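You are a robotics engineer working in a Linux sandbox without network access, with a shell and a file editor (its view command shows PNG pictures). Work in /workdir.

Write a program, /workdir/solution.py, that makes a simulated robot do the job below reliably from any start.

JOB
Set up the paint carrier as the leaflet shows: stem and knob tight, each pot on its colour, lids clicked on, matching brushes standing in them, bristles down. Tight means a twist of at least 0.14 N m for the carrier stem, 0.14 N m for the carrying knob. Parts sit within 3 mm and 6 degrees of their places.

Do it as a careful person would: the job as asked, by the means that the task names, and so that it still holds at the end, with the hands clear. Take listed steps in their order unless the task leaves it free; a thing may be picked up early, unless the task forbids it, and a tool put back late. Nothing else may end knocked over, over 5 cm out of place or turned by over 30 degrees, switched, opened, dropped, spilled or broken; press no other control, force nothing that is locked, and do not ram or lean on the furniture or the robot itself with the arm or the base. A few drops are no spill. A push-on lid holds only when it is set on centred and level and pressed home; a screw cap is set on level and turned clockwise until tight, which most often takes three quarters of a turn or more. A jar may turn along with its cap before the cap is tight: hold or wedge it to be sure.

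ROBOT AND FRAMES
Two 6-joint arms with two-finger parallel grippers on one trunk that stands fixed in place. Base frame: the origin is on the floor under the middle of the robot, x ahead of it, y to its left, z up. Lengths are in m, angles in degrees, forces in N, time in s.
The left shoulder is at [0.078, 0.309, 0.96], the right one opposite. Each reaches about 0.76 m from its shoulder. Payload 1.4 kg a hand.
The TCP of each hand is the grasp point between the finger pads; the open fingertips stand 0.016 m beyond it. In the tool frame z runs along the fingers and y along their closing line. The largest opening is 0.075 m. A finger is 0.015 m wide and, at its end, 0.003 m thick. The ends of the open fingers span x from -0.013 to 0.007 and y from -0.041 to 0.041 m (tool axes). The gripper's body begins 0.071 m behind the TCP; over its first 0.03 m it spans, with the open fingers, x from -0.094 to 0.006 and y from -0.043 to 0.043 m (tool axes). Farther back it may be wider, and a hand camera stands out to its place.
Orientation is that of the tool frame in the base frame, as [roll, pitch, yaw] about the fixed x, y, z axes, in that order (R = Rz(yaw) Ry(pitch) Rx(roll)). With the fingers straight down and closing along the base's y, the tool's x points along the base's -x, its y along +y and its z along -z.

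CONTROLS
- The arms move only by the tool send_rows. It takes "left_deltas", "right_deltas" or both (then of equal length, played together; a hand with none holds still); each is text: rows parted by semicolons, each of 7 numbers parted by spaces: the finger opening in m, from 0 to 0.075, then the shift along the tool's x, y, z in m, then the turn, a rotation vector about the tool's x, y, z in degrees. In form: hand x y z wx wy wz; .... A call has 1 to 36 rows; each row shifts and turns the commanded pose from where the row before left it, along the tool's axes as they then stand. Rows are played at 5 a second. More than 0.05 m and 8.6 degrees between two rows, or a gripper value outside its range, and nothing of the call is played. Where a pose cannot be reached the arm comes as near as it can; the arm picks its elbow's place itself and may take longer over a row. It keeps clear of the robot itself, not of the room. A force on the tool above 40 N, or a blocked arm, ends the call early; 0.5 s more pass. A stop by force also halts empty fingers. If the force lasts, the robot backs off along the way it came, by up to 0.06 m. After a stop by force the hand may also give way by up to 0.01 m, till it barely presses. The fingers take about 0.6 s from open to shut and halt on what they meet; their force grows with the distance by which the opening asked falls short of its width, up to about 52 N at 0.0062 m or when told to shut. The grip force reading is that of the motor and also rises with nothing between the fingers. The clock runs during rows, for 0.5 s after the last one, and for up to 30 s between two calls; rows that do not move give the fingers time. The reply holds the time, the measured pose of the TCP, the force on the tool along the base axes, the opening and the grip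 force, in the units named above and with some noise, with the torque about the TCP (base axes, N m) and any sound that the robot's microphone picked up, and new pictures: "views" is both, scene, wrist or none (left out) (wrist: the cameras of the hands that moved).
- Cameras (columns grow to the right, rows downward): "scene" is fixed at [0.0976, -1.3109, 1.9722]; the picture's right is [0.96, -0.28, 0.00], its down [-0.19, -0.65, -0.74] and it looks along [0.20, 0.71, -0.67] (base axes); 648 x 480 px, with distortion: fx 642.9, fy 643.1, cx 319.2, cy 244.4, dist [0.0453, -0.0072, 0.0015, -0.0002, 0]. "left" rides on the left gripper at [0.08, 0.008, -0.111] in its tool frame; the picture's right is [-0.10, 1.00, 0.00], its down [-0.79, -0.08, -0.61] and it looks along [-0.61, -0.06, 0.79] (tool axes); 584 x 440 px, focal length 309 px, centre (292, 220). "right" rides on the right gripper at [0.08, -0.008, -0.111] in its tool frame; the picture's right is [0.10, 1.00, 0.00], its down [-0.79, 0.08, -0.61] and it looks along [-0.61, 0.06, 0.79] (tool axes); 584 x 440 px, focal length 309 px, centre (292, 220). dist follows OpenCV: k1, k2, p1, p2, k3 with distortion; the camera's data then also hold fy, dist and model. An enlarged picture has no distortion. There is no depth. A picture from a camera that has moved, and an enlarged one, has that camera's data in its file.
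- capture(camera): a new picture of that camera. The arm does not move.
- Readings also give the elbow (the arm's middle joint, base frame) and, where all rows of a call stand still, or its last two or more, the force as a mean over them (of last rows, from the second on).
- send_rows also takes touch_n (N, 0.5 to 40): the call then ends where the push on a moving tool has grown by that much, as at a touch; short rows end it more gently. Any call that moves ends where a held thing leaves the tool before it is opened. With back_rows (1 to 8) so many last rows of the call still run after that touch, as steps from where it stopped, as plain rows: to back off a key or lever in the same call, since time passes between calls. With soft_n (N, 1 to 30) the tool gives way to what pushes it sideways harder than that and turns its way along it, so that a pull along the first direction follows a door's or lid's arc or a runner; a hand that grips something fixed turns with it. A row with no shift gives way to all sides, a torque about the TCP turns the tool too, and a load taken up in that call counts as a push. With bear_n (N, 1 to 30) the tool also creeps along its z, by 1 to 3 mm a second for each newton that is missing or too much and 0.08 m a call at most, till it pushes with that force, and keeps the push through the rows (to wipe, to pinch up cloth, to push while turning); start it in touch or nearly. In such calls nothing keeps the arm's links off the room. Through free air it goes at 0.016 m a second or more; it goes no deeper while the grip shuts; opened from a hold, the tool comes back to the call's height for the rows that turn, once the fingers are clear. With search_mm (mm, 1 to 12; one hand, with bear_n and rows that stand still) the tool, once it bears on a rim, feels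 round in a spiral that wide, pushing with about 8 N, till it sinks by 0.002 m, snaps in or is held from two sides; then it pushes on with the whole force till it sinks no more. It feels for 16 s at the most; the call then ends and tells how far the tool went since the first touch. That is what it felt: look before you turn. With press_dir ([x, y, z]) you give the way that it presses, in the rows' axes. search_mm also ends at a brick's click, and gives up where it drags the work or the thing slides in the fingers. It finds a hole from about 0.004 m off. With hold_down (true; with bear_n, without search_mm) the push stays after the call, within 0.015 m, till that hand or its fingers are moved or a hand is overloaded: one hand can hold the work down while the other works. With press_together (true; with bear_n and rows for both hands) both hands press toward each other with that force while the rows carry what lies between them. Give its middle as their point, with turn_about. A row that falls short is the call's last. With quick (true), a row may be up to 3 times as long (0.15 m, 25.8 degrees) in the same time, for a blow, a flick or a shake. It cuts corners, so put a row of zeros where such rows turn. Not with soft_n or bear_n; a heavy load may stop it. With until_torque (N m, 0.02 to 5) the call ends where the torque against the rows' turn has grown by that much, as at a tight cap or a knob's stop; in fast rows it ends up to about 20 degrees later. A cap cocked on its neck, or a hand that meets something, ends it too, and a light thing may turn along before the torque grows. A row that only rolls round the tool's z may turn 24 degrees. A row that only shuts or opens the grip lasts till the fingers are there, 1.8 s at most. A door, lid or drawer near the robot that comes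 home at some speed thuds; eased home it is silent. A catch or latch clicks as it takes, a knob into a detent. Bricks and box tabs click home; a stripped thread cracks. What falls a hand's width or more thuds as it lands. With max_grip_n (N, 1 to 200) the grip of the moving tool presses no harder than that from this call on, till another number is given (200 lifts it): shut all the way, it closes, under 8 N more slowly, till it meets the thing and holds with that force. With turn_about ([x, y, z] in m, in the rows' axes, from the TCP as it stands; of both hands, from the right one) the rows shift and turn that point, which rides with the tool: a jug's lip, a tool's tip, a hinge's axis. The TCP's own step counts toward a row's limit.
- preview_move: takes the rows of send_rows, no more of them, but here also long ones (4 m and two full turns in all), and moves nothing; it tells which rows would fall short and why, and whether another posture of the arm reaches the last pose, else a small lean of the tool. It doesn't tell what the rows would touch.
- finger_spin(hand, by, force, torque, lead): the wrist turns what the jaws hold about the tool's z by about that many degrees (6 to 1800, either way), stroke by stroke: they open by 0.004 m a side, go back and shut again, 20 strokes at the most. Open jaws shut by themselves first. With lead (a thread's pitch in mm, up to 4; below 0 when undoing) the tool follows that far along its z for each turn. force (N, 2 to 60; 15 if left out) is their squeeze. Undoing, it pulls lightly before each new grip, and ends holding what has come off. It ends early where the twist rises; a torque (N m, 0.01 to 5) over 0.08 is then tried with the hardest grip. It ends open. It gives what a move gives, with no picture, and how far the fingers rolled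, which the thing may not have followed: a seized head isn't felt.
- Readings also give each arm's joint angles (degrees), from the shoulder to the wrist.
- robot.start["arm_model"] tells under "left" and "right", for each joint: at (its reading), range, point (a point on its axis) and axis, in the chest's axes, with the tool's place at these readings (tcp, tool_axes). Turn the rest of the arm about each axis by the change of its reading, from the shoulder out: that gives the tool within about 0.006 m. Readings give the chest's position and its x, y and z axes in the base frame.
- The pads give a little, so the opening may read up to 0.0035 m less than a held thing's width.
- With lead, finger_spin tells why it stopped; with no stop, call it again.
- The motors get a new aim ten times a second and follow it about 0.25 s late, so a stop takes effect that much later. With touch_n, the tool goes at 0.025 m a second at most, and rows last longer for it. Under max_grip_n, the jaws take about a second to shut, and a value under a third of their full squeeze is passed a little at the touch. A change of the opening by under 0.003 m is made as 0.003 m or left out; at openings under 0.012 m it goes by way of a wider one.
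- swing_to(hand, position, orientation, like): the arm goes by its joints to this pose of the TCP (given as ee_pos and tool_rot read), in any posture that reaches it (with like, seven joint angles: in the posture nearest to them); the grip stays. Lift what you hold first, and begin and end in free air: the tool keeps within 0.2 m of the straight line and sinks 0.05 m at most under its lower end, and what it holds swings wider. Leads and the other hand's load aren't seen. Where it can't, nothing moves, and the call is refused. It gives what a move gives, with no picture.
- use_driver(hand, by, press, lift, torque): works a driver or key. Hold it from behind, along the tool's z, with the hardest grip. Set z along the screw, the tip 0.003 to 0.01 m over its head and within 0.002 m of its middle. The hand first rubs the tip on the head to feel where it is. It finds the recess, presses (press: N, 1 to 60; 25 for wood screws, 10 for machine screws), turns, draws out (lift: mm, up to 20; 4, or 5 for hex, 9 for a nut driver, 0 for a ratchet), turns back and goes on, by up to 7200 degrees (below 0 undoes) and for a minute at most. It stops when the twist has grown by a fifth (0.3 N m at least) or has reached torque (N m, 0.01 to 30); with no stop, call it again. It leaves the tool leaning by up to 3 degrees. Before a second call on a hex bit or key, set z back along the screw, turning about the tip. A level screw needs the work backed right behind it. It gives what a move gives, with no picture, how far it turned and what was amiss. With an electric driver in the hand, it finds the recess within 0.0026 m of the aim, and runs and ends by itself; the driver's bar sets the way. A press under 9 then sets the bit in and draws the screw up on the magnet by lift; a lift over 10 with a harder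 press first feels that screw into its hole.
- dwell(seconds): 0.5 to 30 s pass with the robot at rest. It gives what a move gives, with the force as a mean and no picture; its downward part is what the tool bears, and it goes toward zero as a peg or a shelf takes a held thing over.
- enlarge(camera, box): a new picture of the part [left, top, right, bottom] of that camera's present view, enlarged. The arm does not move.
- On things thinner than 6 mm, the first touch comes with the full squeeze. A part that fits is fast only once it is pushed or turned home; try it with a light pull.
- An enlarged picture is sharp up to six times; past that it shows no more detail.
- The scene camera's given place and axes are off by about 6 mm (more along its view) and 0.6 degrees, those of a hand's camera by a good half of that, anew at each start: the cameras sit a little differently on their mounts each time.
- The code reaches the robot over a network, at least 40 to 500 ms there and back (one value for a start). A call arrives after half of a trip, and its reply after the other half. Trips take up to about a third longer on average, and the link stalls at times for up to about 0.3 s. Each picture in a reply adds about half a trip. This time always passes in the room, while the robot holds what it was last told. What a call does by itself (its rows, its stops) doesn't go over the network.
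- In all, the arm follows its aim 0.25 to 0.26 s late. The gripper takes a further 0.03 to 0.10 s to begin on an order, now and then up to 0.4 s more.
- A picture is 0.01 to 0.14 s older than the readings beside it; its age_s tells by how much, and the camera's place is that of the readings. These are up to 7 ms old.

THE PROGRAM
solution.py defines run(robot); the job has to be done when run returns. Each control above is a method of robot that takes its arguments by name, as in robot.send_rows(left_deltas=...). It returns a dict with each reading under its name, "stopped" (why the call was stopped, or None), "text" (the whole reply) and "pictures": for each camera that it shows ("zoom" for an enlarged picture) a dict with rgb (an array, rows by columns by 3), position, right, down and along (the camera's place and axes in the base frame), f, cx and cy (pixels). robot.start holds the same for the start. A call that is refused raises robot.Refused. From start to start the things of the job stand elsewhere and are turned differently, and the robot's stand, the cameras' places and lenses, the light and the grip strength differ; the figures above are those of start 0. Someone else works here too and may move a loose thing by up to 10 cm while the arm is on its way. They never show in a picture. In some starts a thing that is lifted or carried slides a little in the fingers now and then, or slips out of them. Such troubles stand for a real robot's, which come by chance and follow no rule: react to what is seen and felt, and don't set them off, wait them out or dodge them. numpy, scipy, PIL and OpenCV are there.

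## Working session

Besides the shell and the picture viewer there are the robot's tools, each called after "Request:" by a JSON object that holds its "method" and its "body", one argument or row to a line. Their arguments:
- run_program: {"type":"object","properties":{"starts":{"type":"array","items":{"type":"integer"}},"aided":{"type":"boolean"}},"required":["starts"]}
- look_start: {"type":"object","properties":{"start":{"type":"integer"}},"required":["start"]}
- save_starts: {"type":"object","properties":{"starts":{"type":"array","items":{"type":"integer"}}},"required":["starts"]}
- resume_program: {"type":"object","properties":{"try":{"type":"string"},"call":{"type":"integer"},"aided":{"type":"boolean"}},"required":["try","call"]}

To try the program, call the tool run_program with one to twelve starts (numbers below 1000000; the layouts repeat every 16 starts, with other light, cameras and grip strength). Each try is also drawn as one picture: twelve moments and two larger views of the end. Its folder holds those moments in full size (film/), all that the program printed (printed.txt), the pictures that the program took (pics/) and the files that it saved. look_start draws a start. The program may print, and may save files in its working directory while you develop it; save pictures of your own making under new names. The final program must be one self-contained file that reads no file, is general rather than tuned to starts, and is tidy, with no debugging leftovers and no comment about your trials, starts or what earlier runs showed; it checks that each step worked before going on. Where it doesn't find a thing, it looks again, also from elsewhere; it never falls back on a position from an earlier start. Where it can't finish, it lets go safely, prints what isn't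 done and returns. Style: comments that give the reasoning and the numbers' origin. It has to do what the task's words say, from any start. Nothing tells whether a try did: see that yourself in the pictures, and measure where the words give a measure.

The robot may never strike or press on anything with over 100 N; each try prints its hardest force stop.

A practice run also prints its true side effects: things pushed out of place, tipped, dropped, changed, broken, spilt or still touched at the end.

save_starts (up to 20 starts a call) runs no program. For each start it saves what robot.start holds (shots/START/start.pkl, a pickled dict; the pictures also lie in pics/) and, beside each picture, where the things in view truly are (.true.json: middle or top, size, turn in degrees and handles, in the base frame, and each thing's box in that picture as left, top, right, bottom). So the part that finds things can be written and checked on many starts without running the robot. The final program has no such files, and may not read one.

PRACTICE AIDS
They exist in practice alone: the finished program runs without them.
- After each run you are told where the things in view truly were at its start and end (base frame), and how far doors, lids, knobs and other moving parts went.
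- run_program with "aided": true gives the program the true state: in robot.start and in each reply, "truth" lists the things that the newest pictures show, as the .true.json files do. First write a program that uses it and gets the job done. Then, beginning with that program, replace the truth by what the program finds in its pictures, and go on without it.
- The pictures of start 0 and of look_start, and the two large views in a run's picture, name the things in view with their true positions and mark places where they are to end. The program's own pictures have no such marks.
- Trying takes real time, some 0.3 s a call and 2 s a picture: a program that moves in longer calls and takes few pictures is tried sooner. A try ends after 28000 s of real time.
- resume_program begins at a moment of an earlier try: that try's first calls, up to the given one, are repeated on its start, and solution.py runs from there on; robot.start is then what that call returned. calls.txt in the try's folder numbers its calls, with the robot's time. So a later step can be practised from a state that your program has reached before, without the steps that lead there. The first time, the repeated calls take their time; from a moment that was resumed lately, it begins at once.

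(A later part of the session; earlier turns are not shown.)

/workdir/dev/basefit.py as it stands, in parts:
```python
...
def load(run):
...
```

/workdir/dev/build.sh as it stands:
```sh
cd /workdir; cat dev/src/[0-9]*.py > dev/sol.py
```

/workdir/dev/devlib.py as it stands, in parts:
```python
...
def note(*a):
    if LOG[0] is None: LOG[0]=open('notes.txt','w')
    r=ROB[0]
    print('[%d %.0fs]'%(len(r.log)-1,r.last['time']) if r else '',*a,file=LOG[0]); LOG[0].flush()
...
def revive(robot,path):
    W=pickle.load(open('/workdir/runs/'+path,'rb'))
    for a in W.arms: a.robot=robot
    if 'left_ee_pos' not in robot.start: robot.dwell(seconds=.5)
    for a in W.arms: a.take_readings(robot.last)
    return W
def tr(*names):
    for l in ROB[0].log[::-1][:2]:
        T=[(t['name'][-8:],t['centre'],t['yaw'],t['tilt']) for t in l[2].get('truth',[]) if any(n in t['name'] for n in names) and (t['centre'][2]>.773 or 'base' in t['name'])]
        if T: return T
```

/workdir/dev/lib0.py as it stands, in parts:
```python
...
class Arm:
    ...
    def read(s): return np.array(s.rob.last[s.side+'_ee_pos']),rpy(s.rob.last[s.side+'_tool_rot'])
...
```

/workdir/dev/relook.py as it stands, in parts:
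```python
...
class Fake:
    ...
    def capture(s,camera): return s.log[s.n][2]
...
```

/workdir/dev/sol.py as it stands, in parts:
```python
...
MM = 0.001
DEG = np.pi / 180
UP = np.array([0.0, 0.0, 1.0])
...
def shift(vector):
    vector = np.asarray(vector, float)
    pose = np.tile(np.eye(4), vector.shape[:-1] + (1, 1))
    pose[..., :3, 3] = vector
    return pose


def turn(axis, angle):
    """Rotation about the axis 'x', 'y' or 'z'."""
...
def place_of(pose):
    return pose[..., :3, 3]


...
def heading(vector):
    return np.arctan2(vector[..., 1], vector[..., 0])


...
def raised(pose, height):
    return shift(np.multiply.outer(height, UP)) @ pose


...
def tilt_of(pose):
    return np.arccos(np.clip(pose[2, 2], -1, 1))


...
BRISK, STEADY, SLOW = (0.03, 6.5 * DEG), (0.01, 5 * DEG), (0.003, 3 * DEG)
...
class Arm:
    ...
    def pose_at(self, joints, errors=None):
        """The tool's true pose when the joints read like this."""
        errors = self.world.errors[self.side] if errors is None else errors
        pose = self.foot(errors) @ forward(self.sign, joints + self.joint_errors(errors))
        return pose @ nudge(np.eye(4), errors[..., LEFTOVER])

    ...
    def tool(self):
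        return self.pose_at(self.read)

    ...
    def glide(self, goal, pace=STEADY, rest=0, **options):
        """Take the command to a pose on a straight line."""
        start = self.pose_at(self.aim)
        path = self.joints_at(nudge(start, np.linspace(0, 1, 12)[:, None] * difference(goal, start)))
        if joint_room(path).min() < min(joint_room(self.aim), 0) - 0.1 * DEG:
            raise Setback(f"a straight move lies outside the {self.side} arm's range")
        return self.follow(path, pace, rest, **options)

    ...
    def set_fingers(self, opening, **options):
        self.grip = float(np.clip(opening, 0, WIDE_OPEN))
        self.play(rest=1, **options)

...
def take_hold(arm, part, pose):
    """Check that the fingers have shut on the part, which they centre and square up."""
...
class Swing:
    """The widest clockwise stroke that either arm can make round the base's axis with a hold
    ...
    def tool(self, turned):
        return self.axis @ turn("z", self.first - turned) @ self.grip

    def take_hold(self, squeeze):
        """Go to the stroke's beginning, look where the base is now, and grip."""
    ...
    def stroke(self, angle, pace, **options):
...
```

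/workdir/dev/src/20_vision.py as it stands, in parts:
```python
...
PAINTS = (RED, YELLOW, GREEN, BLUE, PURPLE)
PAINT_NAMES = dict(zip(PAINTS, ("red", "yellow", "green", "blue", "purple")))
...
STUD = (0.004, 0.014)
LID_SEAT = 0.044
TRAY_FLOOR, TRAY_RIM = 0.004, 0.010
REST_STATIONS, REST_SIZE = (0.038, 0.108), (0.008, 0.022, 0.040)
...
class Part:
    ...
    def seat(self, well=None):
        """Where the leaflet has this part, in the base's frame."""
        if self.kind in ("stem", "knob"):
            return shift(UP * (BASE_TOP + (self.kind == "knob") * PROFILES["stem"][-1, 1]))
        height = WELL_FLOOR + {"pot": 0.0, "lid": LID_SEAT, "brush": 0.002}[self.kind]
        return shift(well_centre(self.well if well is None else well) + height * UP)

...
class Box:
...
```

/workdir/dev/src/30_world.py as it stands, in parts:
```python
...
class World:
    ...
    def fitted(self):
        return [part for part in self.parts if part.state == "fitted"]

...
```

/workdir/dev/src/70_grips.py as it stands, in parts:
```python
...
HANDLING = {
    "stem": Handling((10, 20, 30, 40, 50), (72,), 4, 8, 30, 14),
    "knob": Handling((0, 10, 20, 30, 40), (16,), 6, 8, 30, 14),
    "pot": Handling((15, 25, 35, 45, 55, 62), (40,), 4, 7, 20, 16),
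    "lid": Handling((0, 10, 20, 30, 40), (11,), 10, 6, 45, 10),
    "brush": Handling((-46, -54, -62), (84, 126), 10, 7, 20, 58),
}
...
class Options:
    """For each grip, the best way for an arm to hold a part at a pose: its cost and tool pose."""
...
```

View /workdir/dev/m.png

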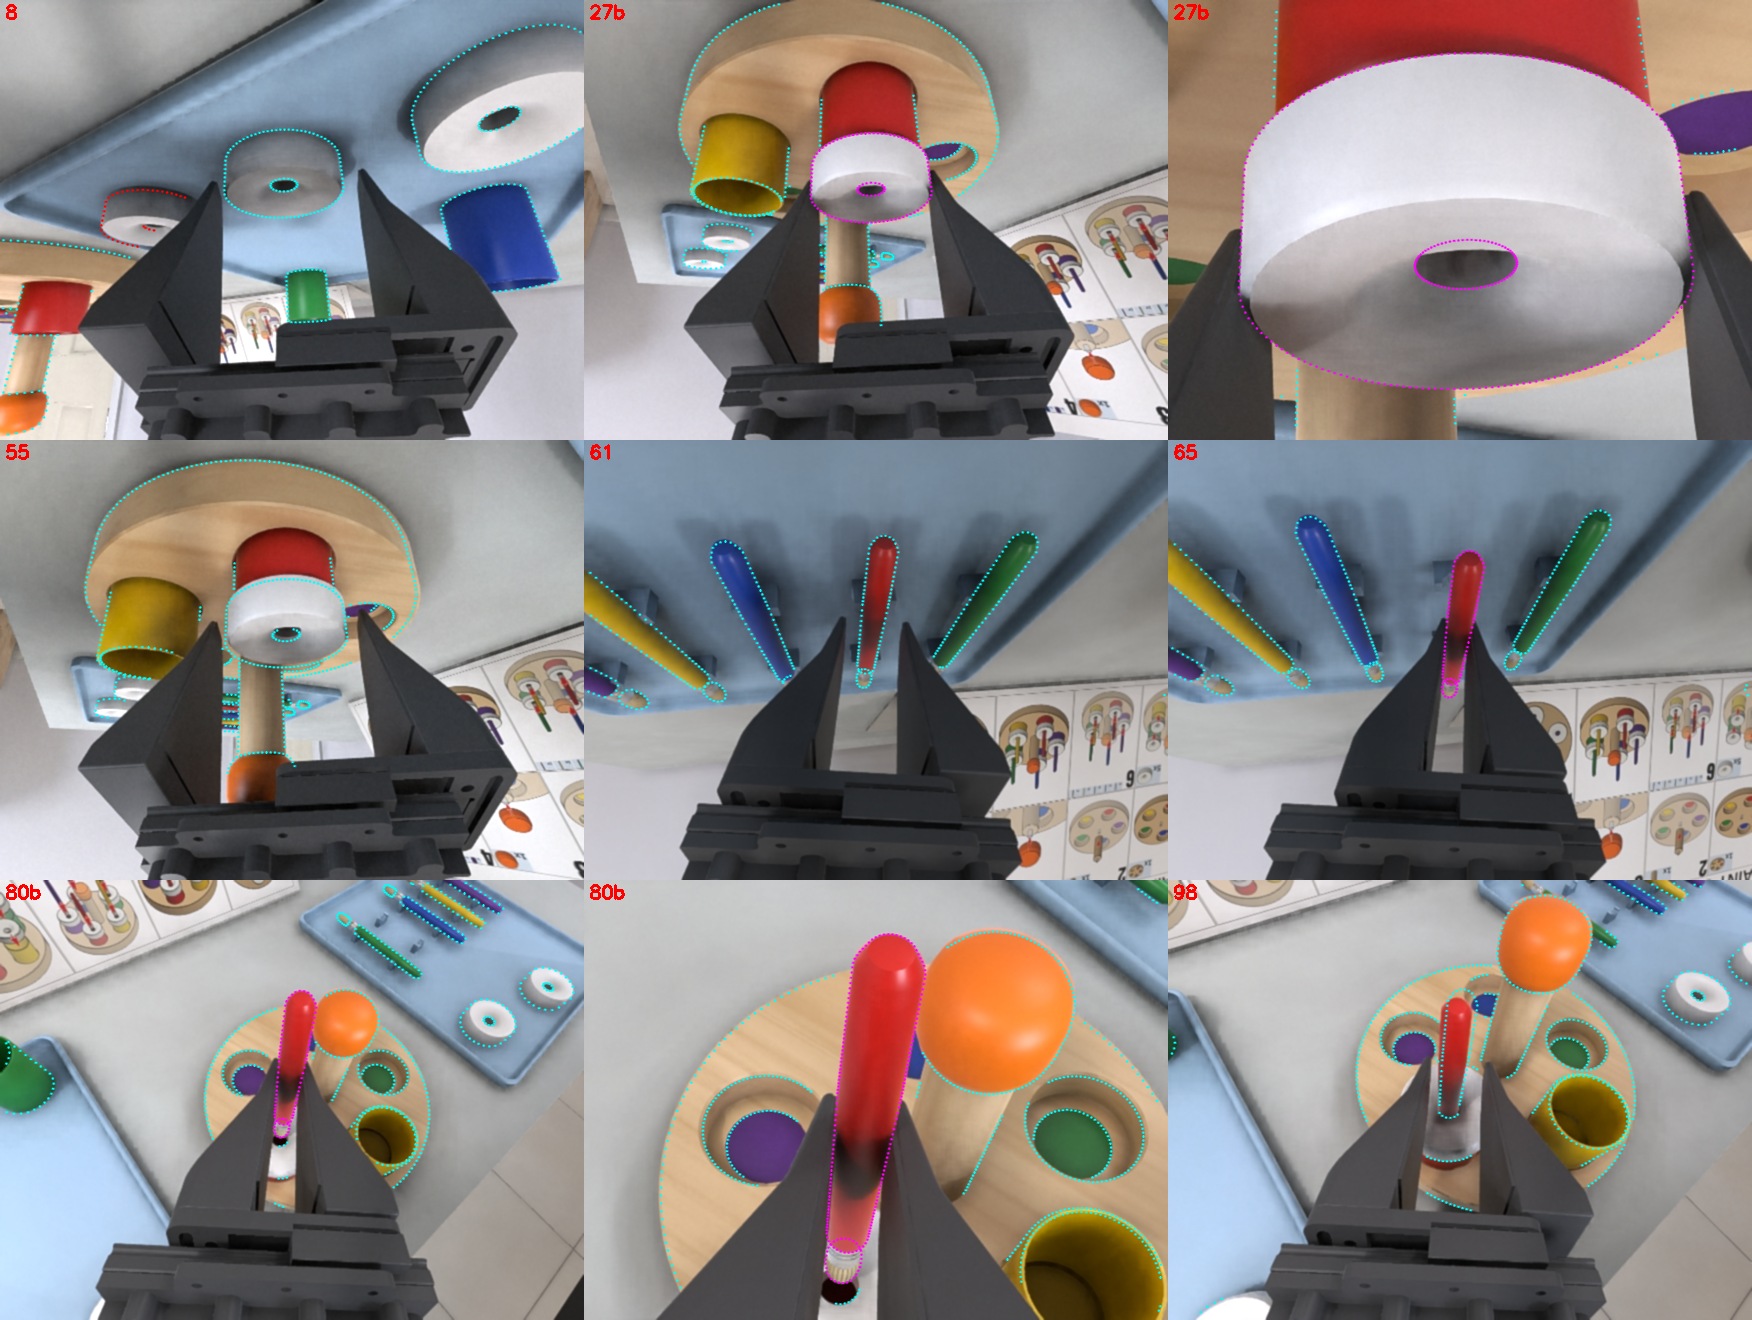

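```bash
cd /workdir; python - <<'E'
p='dev/src/20_vision.py'; s=open(p).read()
s=s.replace('LID_SEAT = 0.044','LID_SEAT, POT_FLOOR = 0.041, 0.004').replace('"brush": 0.002}','"brush": POT_FLOOR}')
open(p,'w').write(s)
p='dev/src/70_grips.py'; s=open(p).read()
s=s.replace("10, 6, 45, 10)","10, 6, 45, 13)").replace("7, 20, 58)","7, 20, 52)")
open(p,'w').write(s)
E
sh dev/build.sh; cat > dev/offw.py <<'E'
import sys,json,glob; sys.path.insert(0,'/workdir/dev')
from devlib import *
class R0: pass
def truth_world(s):
    r=R0(); r.start=pickle.load(open(f'/workdir/shots/{s}/start.pkl','rb'))
    W=World(); W.arms=[Arm(r,x,W) for x in ('right','left')]
    T=json.load(open(glob.glob(f'/workdir/shots/{s}/pics/*scene*.true.json')[0]))['things']; lids=list(W.lids)
    for t in T:
        c=np.array(t['centre'])-[0,0,.74]; n=t['name']; y=t['yaw']*DEG
        col=[k for k,v in PAINT_NAMES.items() if n.startswith(v)]
        if 'base' in n: p=W.base; P=shift(c*[1,1,0])@turn('z',y-np.pi/2)
        elif 'pot' in n: p=W.pots[col[0]]; P=shift(c-.027*UP)
        elif 'lid' in n: p=lids.pop(); P=shift(c-.008*UP)
        elif 'brush' in n: p=W.brushes[col[0]]; P=shift(c)@turn('z',y)@turn('x',np.pi/2)@shift(-.068*UP)
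        else: continue
        p.pose=P; p.state='loose'
    W.ground.heights[:]=.003
    for p in (W.stem,W.knob): p.state='fitted'; p.pose=p.seat()
    for b in W.brushes:
        if b.pose is None: continue
        along = shift(place_of(b.pose) * [1, 1, 0]) @ turn("z", heading(b.pose[:3, 2]))
        W.fixtures += [Box(along @ shift([station, 0, 0]), REST_SIZE) for station in REST_STATIONS]
    return W
if __name__=='__main__':
  f=lambda c:'%4.1f'%c if c<99 else '  - '
  for s in range(16):
    W=truth_world(s); print('== ',s,place_of(W.base.pose)[:2].round(3),[str(p) for p in W.parts if p.pose is None] or '')
    order=sorted(PAINTS,key=lambda w:-place_of(W.base.pose@W.pots[w].seat())[0])
    for kind,parts in (('pot',W.pots),('lid',W.lids),('brush',W.brushes)):
        line=''
        for w in order:
            p=parts[w]
            if p.pose is None: continue
            o=[(Options(a,p,p.pose).cost,Options(a,p,W.base.pose@p.seat(w),None,HANDLING[kind].entry+.02).cost) for a in W.arms]
            line+=' | %s (%s;%s%s)'%(f(min((a+b).min() for a,b in o)),f(min(a.min() for a,b in o)),f(o[0][1].min()),f(o[1][1].min()))
            p.state='fitted'; p.pose=p.seat(w); p.well=w
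        print('%5s'%kind,line)
E
time python dev/offw.py
```

```text
==  0 [ 0.45 -0.05] 
  pot  |   -  ( 0.0; 0.7  - ) |  1.6 ( 0.0; 0.7 1.5) |  1.3 ( 0.0; 0.2 1.1) |  0.3 ( 0.0; 0.7 0.2) |  0.4 ( 0.0; 0.2 0.2)
  lid  |  2.5 ( 0.0; 1.5  - ) |  2.1 ( 0.0; 1.5 2.1) |  1.5 ( 0.0; 1.5  - ) |  1.6 ( 0.0; 1.6 1.5) |  1.5 ( 0.0; 1.5 1.5)
brush  |  2.8 ( 1.2; 1.2  - ) |  5.6 ( 1.2; 1.4 1.3) |  2.5 ( 1.2; 1.0 1.8) |  2.6 ( 1.2; 1.1 1.0) |  2.6 ( 1.2; 0.9 1.1)
==  1 [ 0.41 -0.11] 
  pot  |  2.1 ( 0.0; 0.7  - ) |  0.9 ( 0.0; 0.7 0.5) |  1.5 ( 0.0; 0.3 1.3) |  0.4 ( 0.0; 0.8 0.2) |  0.4 ( 0.0; 0.4 0.2)
  lid  |   -  ( 0.0; 1.5  - ) |  1.5 ( 0.0; 1.5 2.1) |  1.5 ( 0.0; 1.5  - ) |  1.5 ( 0.0; 1.5 1.5) |  1.5 ( 0.0; 1.5 1.5)
brush  |  2.7 ( 1.3; 1.0  - ) |  5.3 ( 1.2; 1.1 1.2) |  2.4 ( 1.2; 0.9 1.8) |  2.6 ( 1.2; 1.0 1.1) |  3.0 ( 1.2; 0.8 1.1)
==  2 [ 0.47 -0.07] 
  pot  |   -  ( 0.0; 0.7  - ) |  0.9 ( 0.0; 1.6 0.7) |  0.3 ( 0.0; 0.2 1.1) |  0.3 ( 0.0; 0.5 0.2) |  0.4 ( 0.0; 0.2 0.2)
  lid  |  1.7 ( 0.0; 1.7  - ) |  2.3 ( 0.0; 1.5 2.1) |  1.6 ( 0.0; 1.5  - ) |  1.5 ( 0.0; 1.6 1.5) |  1.5 ( 0.0; 1.5 1.5)
brush  |  2.7 ( 1.2; 1.1  - ) |  5.5 ( 1.2; 1.3 1.5) |  2.6 ( 1.2; 1.0 2.2) |  2.8 ( 1.3; 1.2 1.1) |  2.5 ( 1.2; 1.0 1.2)
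==  3 [ 0.48 -0.  ] 
  pot  |  4.4 ( 0.0;  -  1.0) |   -  ( 0.0; 0.6  - ) |  0.5 ( 0.0; 1.0 0.2) |  0.3 ( 0.0; 0.2 0.6) |  0.3 ( 0.0; 0.2 0.2)
  lid  |  7.1 ( 0.0;  -  7.1) |  2.2 ( 0.0; 2.2  - ) |  1.5 ( 0.0; 5.0 1.5) |  1.5 ( 0.0; 1.5 2.2) |  1.5 ( 0.0; 1.5 1.5)
brush  |  7.1 ( 1.2; 2.9 1.2) |  3.1 ( 1.2; 1.3 3.3) |  2.9 ( 1.2; 1.2 1.0) |  2.7 ( 1.2; 1.1 1.3) |  2.8 ( 1.2; 1.0 1.1)
==  4 [ 0.38 -0.04] 
  pot  |  0.8 ( 0.0; 0.7 0.8) |  0.8 ( 0.0; 0.5 0.8) |  0.4 ( 0.0; 1.0 0.2) |  0.4 ( 0.0; 0.4 0.7) |  0.6 ( 0.0; 0.7 0.2)
  lid  |  1.7 ( 0.1; 1.5 1.5) |  1.9 ( 0.0; 1.5 1.5) |  1.6 ( 0.1; 1.5 1.5) |  1.5 ( 0.0; 1.5 1.6) |  1.5 ( 0.0; 1.7 1.5)
brush  |  5.5 ( 1.2; 1.1 1.2) |  2.6 ( 1.2; 0.9 1.4) |  2.6 ( 1.2; 1.1 1.0) |  2.4 ( 1.2; 0.8 1.1) |  5.2 ( 1.2; 0.9 1.6)
==  5 [0.47 0.01] 
  pot  |   -  ( 0.0; 1.2  - ) |  0.9 ( 0.0;  -  0.9) |  0.3 ( 0.0; 0.2 1.3) |  0.3 ( 0.0; 0.5 0.2) |  0.5 ( 0.0; 0.2 0.3)
  lid  |   -  ( 0.0; 3.8  - ) |  1.7 ( 0.0;  -  1.7) |  1.5 ( 0.0; 1.5 1.8) |  1.5 ( 0.0; 2.0 1.5) |  1.5 ( 0.0; 1.5 1.6)
brush  |  3.0 ( 1.2; 1.3 2.9) |  6.1 ( 1.2; 1.9 1.1) |  2.7 ( 1.2; 1.0 1.2) |  2.9 ( 1.2; 1.2 1.0) |  2.7 ( 1.2; 1.1 1.1)
==  6 [ 0.39 -0.11] 
  pot  |  1.5 ( 0.0; 0.7  - ) |  1.5 ( 0.0; 0.7 1.3) |  0.6 ( 0.0; 0.6 1.2) |  0.3 ( 0.0; 0.9 0.2) |  0.6 ( 0.0; 0.6 0.3)
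  lid  |  1.7 ( 0.0; 1.5  - ) |  2.3 ( 0.0; 1.5 2.1) |  1.5 ( 0.0; 1.5  - ) |  1.5 ( 0.0; 1.5 1.5) |  1.5 ( 0.0; 1.5 1.5)
brush  |  2.5 ( 1.2; 1.0 2.9) |  5.5 ( 1.3; 1.1 1.3) |  2.3 ( 1.2; 0.7 1.5) |  2.6 ( 1.2; 0.9 1.1) |  3.7 ( 1.3; 0.7 1.2)
==  7 [ 0.52 -0.1 ] 
  pot  |   -  ( 0.0;  -   - ) |   -  ( 0.0; 0.7  - ) |  0.7 ( 0.0; 1.4 0.2) |  0.6 ( 0.0; 0.2 0.3) |  0.4 ( 0.0; 0.3 0.2)
  lid  |   -  ( 0.0;  -   - ) |  1.6 ( 0.0; 1.6  - ) |  1.6 ( 0.0; 1.8 1.6) |  2.1 ( 0.0; 1.5 2.1) |  1.5 ( 0.0; 1.6 1.5)
brush  |  6.7 ( 1.2; 2.5  - ) |  2.7 ( 1.2; 1.1  - ) |  2.9 ( 1.2; 1.2 1.6) |  2.8 ( 1.2; 1.0 3.5) |  2.8 ( 1.2; 1.1 1.3)
==  8 [ 0.27 -0.01] 
  pot  |  0.7 ( 0.0; 0.7 0.7) |  0.4 ( 0.0; 0.7 0.4) |  0.8 ( 0.0; 0.8 0.8) |  7.5 ( 0.0;  -  6.5) |   -  ( 0.0; 9.4  - )
  lid  |  1.6 ( 0.0; 1.5 1.5) |  2.4 ( 0.7; 1.5 1.6) |  1.9 ( 0.2; 1.6 1.5) |   -  ( 5.4; 2.2 1.5) |   -  ( 7.9; 2.3 3.0)
brush  |  2.6 ( 1.2; 0.9 1.0) |  4.6 ( 1.2; 6.9 0.7) |  2.4 ( 1.2; 0.8  - ) |   -  ( 1.2;  -  1.2) |  3.0 ( 1.2; 1.1  - )
==  9 [0.47 0.01] 
  pot  |   -  ( 0.0; 1.0  - ) |  0.9 ( 0.0;  -  0.9) |  0.4 ( 0.0; 0.2 1.1) |  0.4 ( 0.0; 0.6 0.2) |  0.5 ( 0.0; 0.2 0.2)
  lid  |  7.3 ( 0.0; 5.6  - ) |  1.9 ( 0.0;  -  1.9) |  1.5 ( 0.0; 1.5 1.7) |  1.5 ( 0.0; 2.2 1.5) |  1.5 ( 0.0; 1.5 1.5)
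brush  |  2.9 ( 1.2; 1.4 1.6) | 13.5 ( 1.2; 9.4 1.2) |  2.8 ( 1.2; 1.2 1.5) |  2.8 ( 1.2; 1.4 1.0) |  2.8 ( 1.2; 1.0 1.1)
==  10 [ 0.49 -0.06] 
  pot  |  1.4 ( 0.0; 8.4 1.0) |   -  ( 0.0; 0.8  - ) |  0.4 ( 0.0; 1.1 0.2) |  1.2 ( 0.0; 0.2 0.5) |  0.4 ( 0.0; 0.2 0.2)
  lid  |   -  ( 0.0; 2.3  - ) |  2.2 ( 0.0; 1.6  - ) |  1.8 ( 0.0; 1.8 1.5) |  1.5 ( 0.0; 1.5 2.8) |  1.5 ( 0.0; 1.5 1.5)
brush  |  5.5 ( 1.2; 1.4 2.7) |  2.7 ( 1.2; 1.1  - ) |  2.8 ( 1.2; 1.2 1.2) |  2.8 ( 1.2; 1.0 2.2) |  2.7 ( 1.2; 1.0 1.2)
==  11 [ 0.5  -0.01] 
  pot  |  6.4 ( 0.0;  -  5.3) |   -  ( 0.0; 0.5  - ) |  0.4 ( 0.0; 1.1 0.2) |  0.3 ( 0.0; 0.2 0.4) |  0.4 ( 0.0; 0.3 0.2)
  lid  |   -  ( 0.0;  -   - ) |  2.1 ( 0.0; 2.1  - ) |  1.5 ( 0.0;  -  1.5) |  1.5 ( 0.0; 1.5 2.1) |  1.5 ( 0.0; 1.5 1.5)
brush  |  8.0 ( 1.2; 3.1 1.5) |  2.9 ( 1.2; 1.2 3.9) |  3.2 ( 1.2; 1.3 1.1) |  2.6 ( 1.2; 1.1 1.3) |  2.7 ( 1.2; 1.1 1.1)
==  12 [ 0.51 -0.12] ['purple pot']
  pot  |   -  ( 0.0;  -   - ) |   -  ( 0.0; 0.7  - ) |  0.5 ( 0.0; 0.9 0.2) |  0.4 ( 0.0; 0.2 0.2)
  lid  |  1.5 ( 0.0; 1.5  - ) |  1.6 ( 0.0; 1.6  - ) |  1.6 ( 0.0; 1.6 1.6) |  1.5 ( 0.0; 1.6 1.5) |  0.5 ( 0.0; 0.0 2.1)
brush  |  5.9 ( 1.2; 1.2  - ) |  2.7 ( 1.2; 1.1  - ) |  2.9 ( 1.2; 1.2 2.1) |  2.7 ( 1.2; 1.1 1.2) |  2.6 ( 1.3; 1.0  - )
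==  13 [ 0.4  -0.04] 
  pot  |  0.8 ( 0.0; 0.7 0.7) |   -  ( 0.0; 0.8  - ) |  0.4 ( 0.0; 1.1 0.2) |  0.3 ( 0.0; 0.2 1.0) |  0.4 ( 0.0; 0.2 0.2)
  lid  |  1.7 ( 0.0; 1.5 1.6) |  1.6 ( 0.0; 1.5 1.5) |  1.7 ( 0.0; 1.5 1.5) |  1.6 ( 0.0; 1.5 1.5) |  1.5 ( 0.0; 1.5 1.5)
brush  |  5.3 ( 1.2; 1.2 1.2) |  2.6 ( 1.2; 1.0 1.8) |  2.8 ( 1.2; 1.0 1.0) |  2.5 ( 1.2; 0.8 1.2) |  5.1 ( 1.2; 0.9 1.0)
==  14 [ 0.37 -0.17] 
  pot  |  1.9 ( 0.0; 0.7  - ) |  1.1 ( 0.0; 0.7 0.9) |  0.8 ( 0.0; 0.8  - ) |  0.5 ( 0.0; 0.7 0.3) |  1.5 ( 0.0; 1.2 1.5)
  lid  |  1.5 ( 0.0; 1.5  - ) |  1.5 ( 0.0; 1.5 1.8) |  1.7 ( 0.0; 1.7  - ) |  1.5 ( 0.0; 1.6 1.5) |  1.5 ( 0.0; 1.5 3.1)
brush  |  2.4 ( 1.2; 0.9  - ) |  4.2 ( 1.3; 0.9 1.3) |  2.3 ( 1.3; 0.7  - ) |  3.4 ( 1.3; 0.8 1.2) |  2.6 ( 1.2; 0.7 8.9)
==  15 [ 0.43 -0.15] 
  pot  |   -  ( 0.1; 0.7  - ) |  1.1 ( 0.0; 0.7 1.1) |  0.3 ( 0.0; 0.3 1.2) |  0.3 ( 0.0; 0.6 0.2) |  0.5 ( 0.0; 0.5 0.3)
  lid  |  1.5 ( 0.0; 1.5  - ) |  1.5 ( 0.0; 1.5 2.0) |  1.6 ( 0.0; 1.6  - ) |  1.5 ( 0.0; 1.6 1.5) |  1.5 ( 0.0; 1.5 1.6)
brush  |  2.5 ( 1.2; 1.0  - ) |  5.3 ( 1.2; 1.1 1.9) |  2.4 ( 1.2; 0.9  - ) |  2.7 ( 1.3; 0.9 1.2) |  2.4 ( 1.2; 0.8 1.2)
real	0m13.314s
user	0m13.159s
sys	0m0.324s
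```

```bash
cd /workdir; cat > solution.py <<'E'
import sys; sys.path.insert(0,'/workdir/dev')
from devlib import *
@wrap_run
def run(robot):
    W=revive(robot,'017_start6/lid.pkl')
    for p in W.fitted(): p.pose=p.seat()
    s=Swing(W,W.knob); a=s.arm; note(a.side,s.angle/DEG,tilt_of(s.grip)/DEG)
    s.take_hold(45); T=lambda:tr('base','knob','stem')
    note(a.force,a.torque,T())
    for i in range(3):
        t=s.stroke(20*DEG,SLOW); note('drag',t/DEG,a.force,a.torque,T())
    for i in range(5):
        a.glide(raised(a.pose_at(a.aim),.0015),SLOW,rest=2); robot.capture(camera=a.side); note('lift',place_of(a.tool())/MM,a.force,a.torque,T())
    for i in range(2):
        t=s.stroke(-10*DEG,SLOW); note('back',t/DEG,a.force,a.torque,T())
    t=s.stroke(40*DEG,SLOW); note('on',t/DEG,a.force,a.torque,T())
    a.glide(shift([-.065,0,0])@a.pose_at(a.aim),(.005,3*DEG)); note('shift',place_of(a.tool())/MM,a.force,a.torque,T())
    a.glide(raised(a.pose_at(a.aim),-.0075),SLOW,rest=2); note('down',place_of(a.tool())/MM,a.force,a.torque,T())
    a.set_fingers(.06); a.glide(raised(a.tool(),.05))
E
```

```text
(no output)
```

Request:
{"method": "resume_program", "body": {
  "try": "017_start6",
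  "call": 573,
  "aided": true
}}

```text
start 6: the program ran to its end; ended at 1000 s after 25 calls; force stops 0; side effects: none; picture: runs/018_start6/film.png
truly, at the start (base frame, m): carrier base middle [0.387, -0.114, 0.761], turned -161.0 degrees; red pot middle [0.545, 0.276, 0.771], turned -90.0 degrees; red stubby brush middle [0.502, -0.361, 0.756], turned -86.0 degrees; yellow pot middle [0.44, 0.104, 0.771], turned -90.0 degrees; yellow stubby brush middle [0.508, -0.457, 0.756], turned -86.0 degrees; green pot middle [0.56, 0.093, 0.771], turned -61.0 degrees; green stubby brush middle [0.498, -0.313, 0.756], turned -86.0 degrees; blue pot middle [0.44, 0.276, 0.771], turned -90.0 degrees; blue stubby brush middle [0.505, -0.409, 0.756], turned -86.0 degrees; purple pot middle [0.729, 0.158, 0.767], turned 137.0 degrees; purple stubby brush middle [0.511, -0.505, 0.756], turned -86.0 degrees; funnel lid middle [0.335, 0.276, 0.752], turned 90.0 degrees; funnel lid middle [0.335, 0.19, 0.752], turned 90.0 degrees; funnel lid middle [0.335, 0.104, 0.752], turned 90.0 degrees; funnel lid middle [0.338, -0.334, 0.752], turned 94.0 degrees; funnel lid middle [0.325, -0.443, 0.752], turned -10.0 degrees
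truly, at the end (base frame, m): carrier base middle [0.323, -0.117, 0.761], turned 137.0 degrees; red pot middle [0.37, -0.067, 0.779], turned 180.0 degrees; red stubby brush middle [0.502, -0.361, 0.756], turned -86.0 degrees; yellow pot middle [0.29, -0.058, 0.779], turned -176.0 degrees; yellow stubby brush middle [0.508, -0.457, 0.756], turned -86.0 degrees; green pot middle [0.56, 0.093, 0.771], turned -61.0 degrees; green stubby brush middle [0.498, -0.313, 0.756], turned -86.0 degrees; blue pot middle [0.44, 0.276, 0.771], turned -90.0 degrees; blue stubby brush middle [0.505, -0.409, 0.756], turned -86.0 degrees; purple pot middle [0.729, 0.158, 0.767], turned 137.0 degrees; purple stubby brush middle [0.511, -0.505, 0.756], turned -86.0 degrees; funnel lid middle [0.335, 0.276, 0.752], turned 90.0 degrees; funnel lid middle [0.37, -0.067, 0.801], turned 2.0 degrees; funnel lid middle [0.335, 0.104, 0.752], turned 90.0 degrees; funnel lid middle [0.338, -0.334, 0.752], turned 94.0 degrees; funnel lid middle [0.325, -0.443, 0.752], turned -10.0 degrees
```

```bash
cd /workdir; cut -c1-330 runs/018_start6/notes.txt | head -80
```

```text
[0 950s] right 160.0 180.0
[3 963s] look 3 right 0.19 seen 3 base  lost 0 
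[5 966s] [0.05 0.58 1.27] [ 0.01  0.   -0.06] [('ier base', [0.386, -0.114, 0.761], -162.0, 0), ('ier stem', [0.386, -0.114, 0.817], 65.0, 0), ('ing knob', [0.386, -0.114, 0.868], -101.0, 0)]
[6 969s] drag 17.51357801035027 [-2.8 -0.8  1.2] [-0.01 -0.04  0.36] [('ier base', [0.387, -0.113, 0.761], -165.0, 0), ('ier stem', [0.387, -0.113, 0.817], 62.0, 0), ('ing knob', [0.387, -0.113, 0.868], -110.0, 0)]
[7 971s] drag 19.68337377864495 [0.  0.8 0.7] [0.03 0.08 0.39] [('ier base', [0.388, -0.115, 0.761], 179.0, 0), ('ier stem', [0.388, -0.115, 0.817], 47.0, 0), ('ing knob', [0.388, -0.115, 0.868], -126.0, 0)]
[8 974s] drag 19.97476569442805 [0.1 0.5 0.6] [ 0.   -0.02  0.41] [('ier base', [0.388, -0.115, 0.761], 161.0, 0), ('ier stem', [0.388, -0.115, 0.817], 28.0, 0), ('ing knob', [0.388, -0.115, 0.868], -144.0, 0)]
[10 975s] lift [ 387.2  -117.11  132.89] [-1.57 -1.17  0.02] [0.03 0.01 0.17] [('ier base', [0.388, -0.115, 0.761], 159.0, 0)]
[12 977s] lift [ 387.28 -117.4   133.03] [-2.23 -1.49 -1.66] [0.03 0.   0.13] [('ier base', [0.388, -0.115, 0.761], 159.0, 0)]
[14 979s] lift [ 387.05 -117.17  133.73] [-1.99 -1.03 -3.82] [-0.03 -0.06  0.02] [('ier base', [0.388, -0.114, 0.761], 159.0, 0)]
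[16 981s] lift [ 388.54 -116.03  135.4 ] [-2.77 -1.79 -3.91] [ 0.   -0.02  0.02] [('ier base', [0.39, -0.113, 0.763], 158.0, 0)]
[18 982s] lift [ 388.21 -116.19  135.7 ] [-0.08  0.32 -3.85] [-0.01 -0.03  0.01] [('ier base', [0.39, -0.113, 0.763], 158.0, 0)]
[19 985s] back -8.535589656177581 [ 0.6  0.1 -4.5] [-0.02 -0.04 -0.04] [('ier base', [0.389, -0.117, 0.762], 166.0, 0)]
[20 986s] back -9.987040409473098 [ 3.   0.8 -4.7] [-0.02 -0.03 -0.03] [('ier base', [0.388, -0.116, 0.762], 176.0, 0)]
[21 990s] on 38.585058671759555 [-3.  -2.1 -7.2] [ 0.03 -0.01 -0.02] [('ier base', [0.39, -0.114, 0.764], 138.0, 0)]
[22 994s] shift [ 322.63 -119.28  135.76] [ 2.1  2.2 -6.6] [0.01 0.03 0.01] [('ier base', [0.323, -0.118, 0.763], 137.0, 0)]
[23 996s] down [ 323.03 -119.09  132.74] [ 1.13 -0.59 -1.89] [0.17 0.06 0.  ] [('ier base', [0.323, -0.117, 0.761], 137.0, 0)]
```

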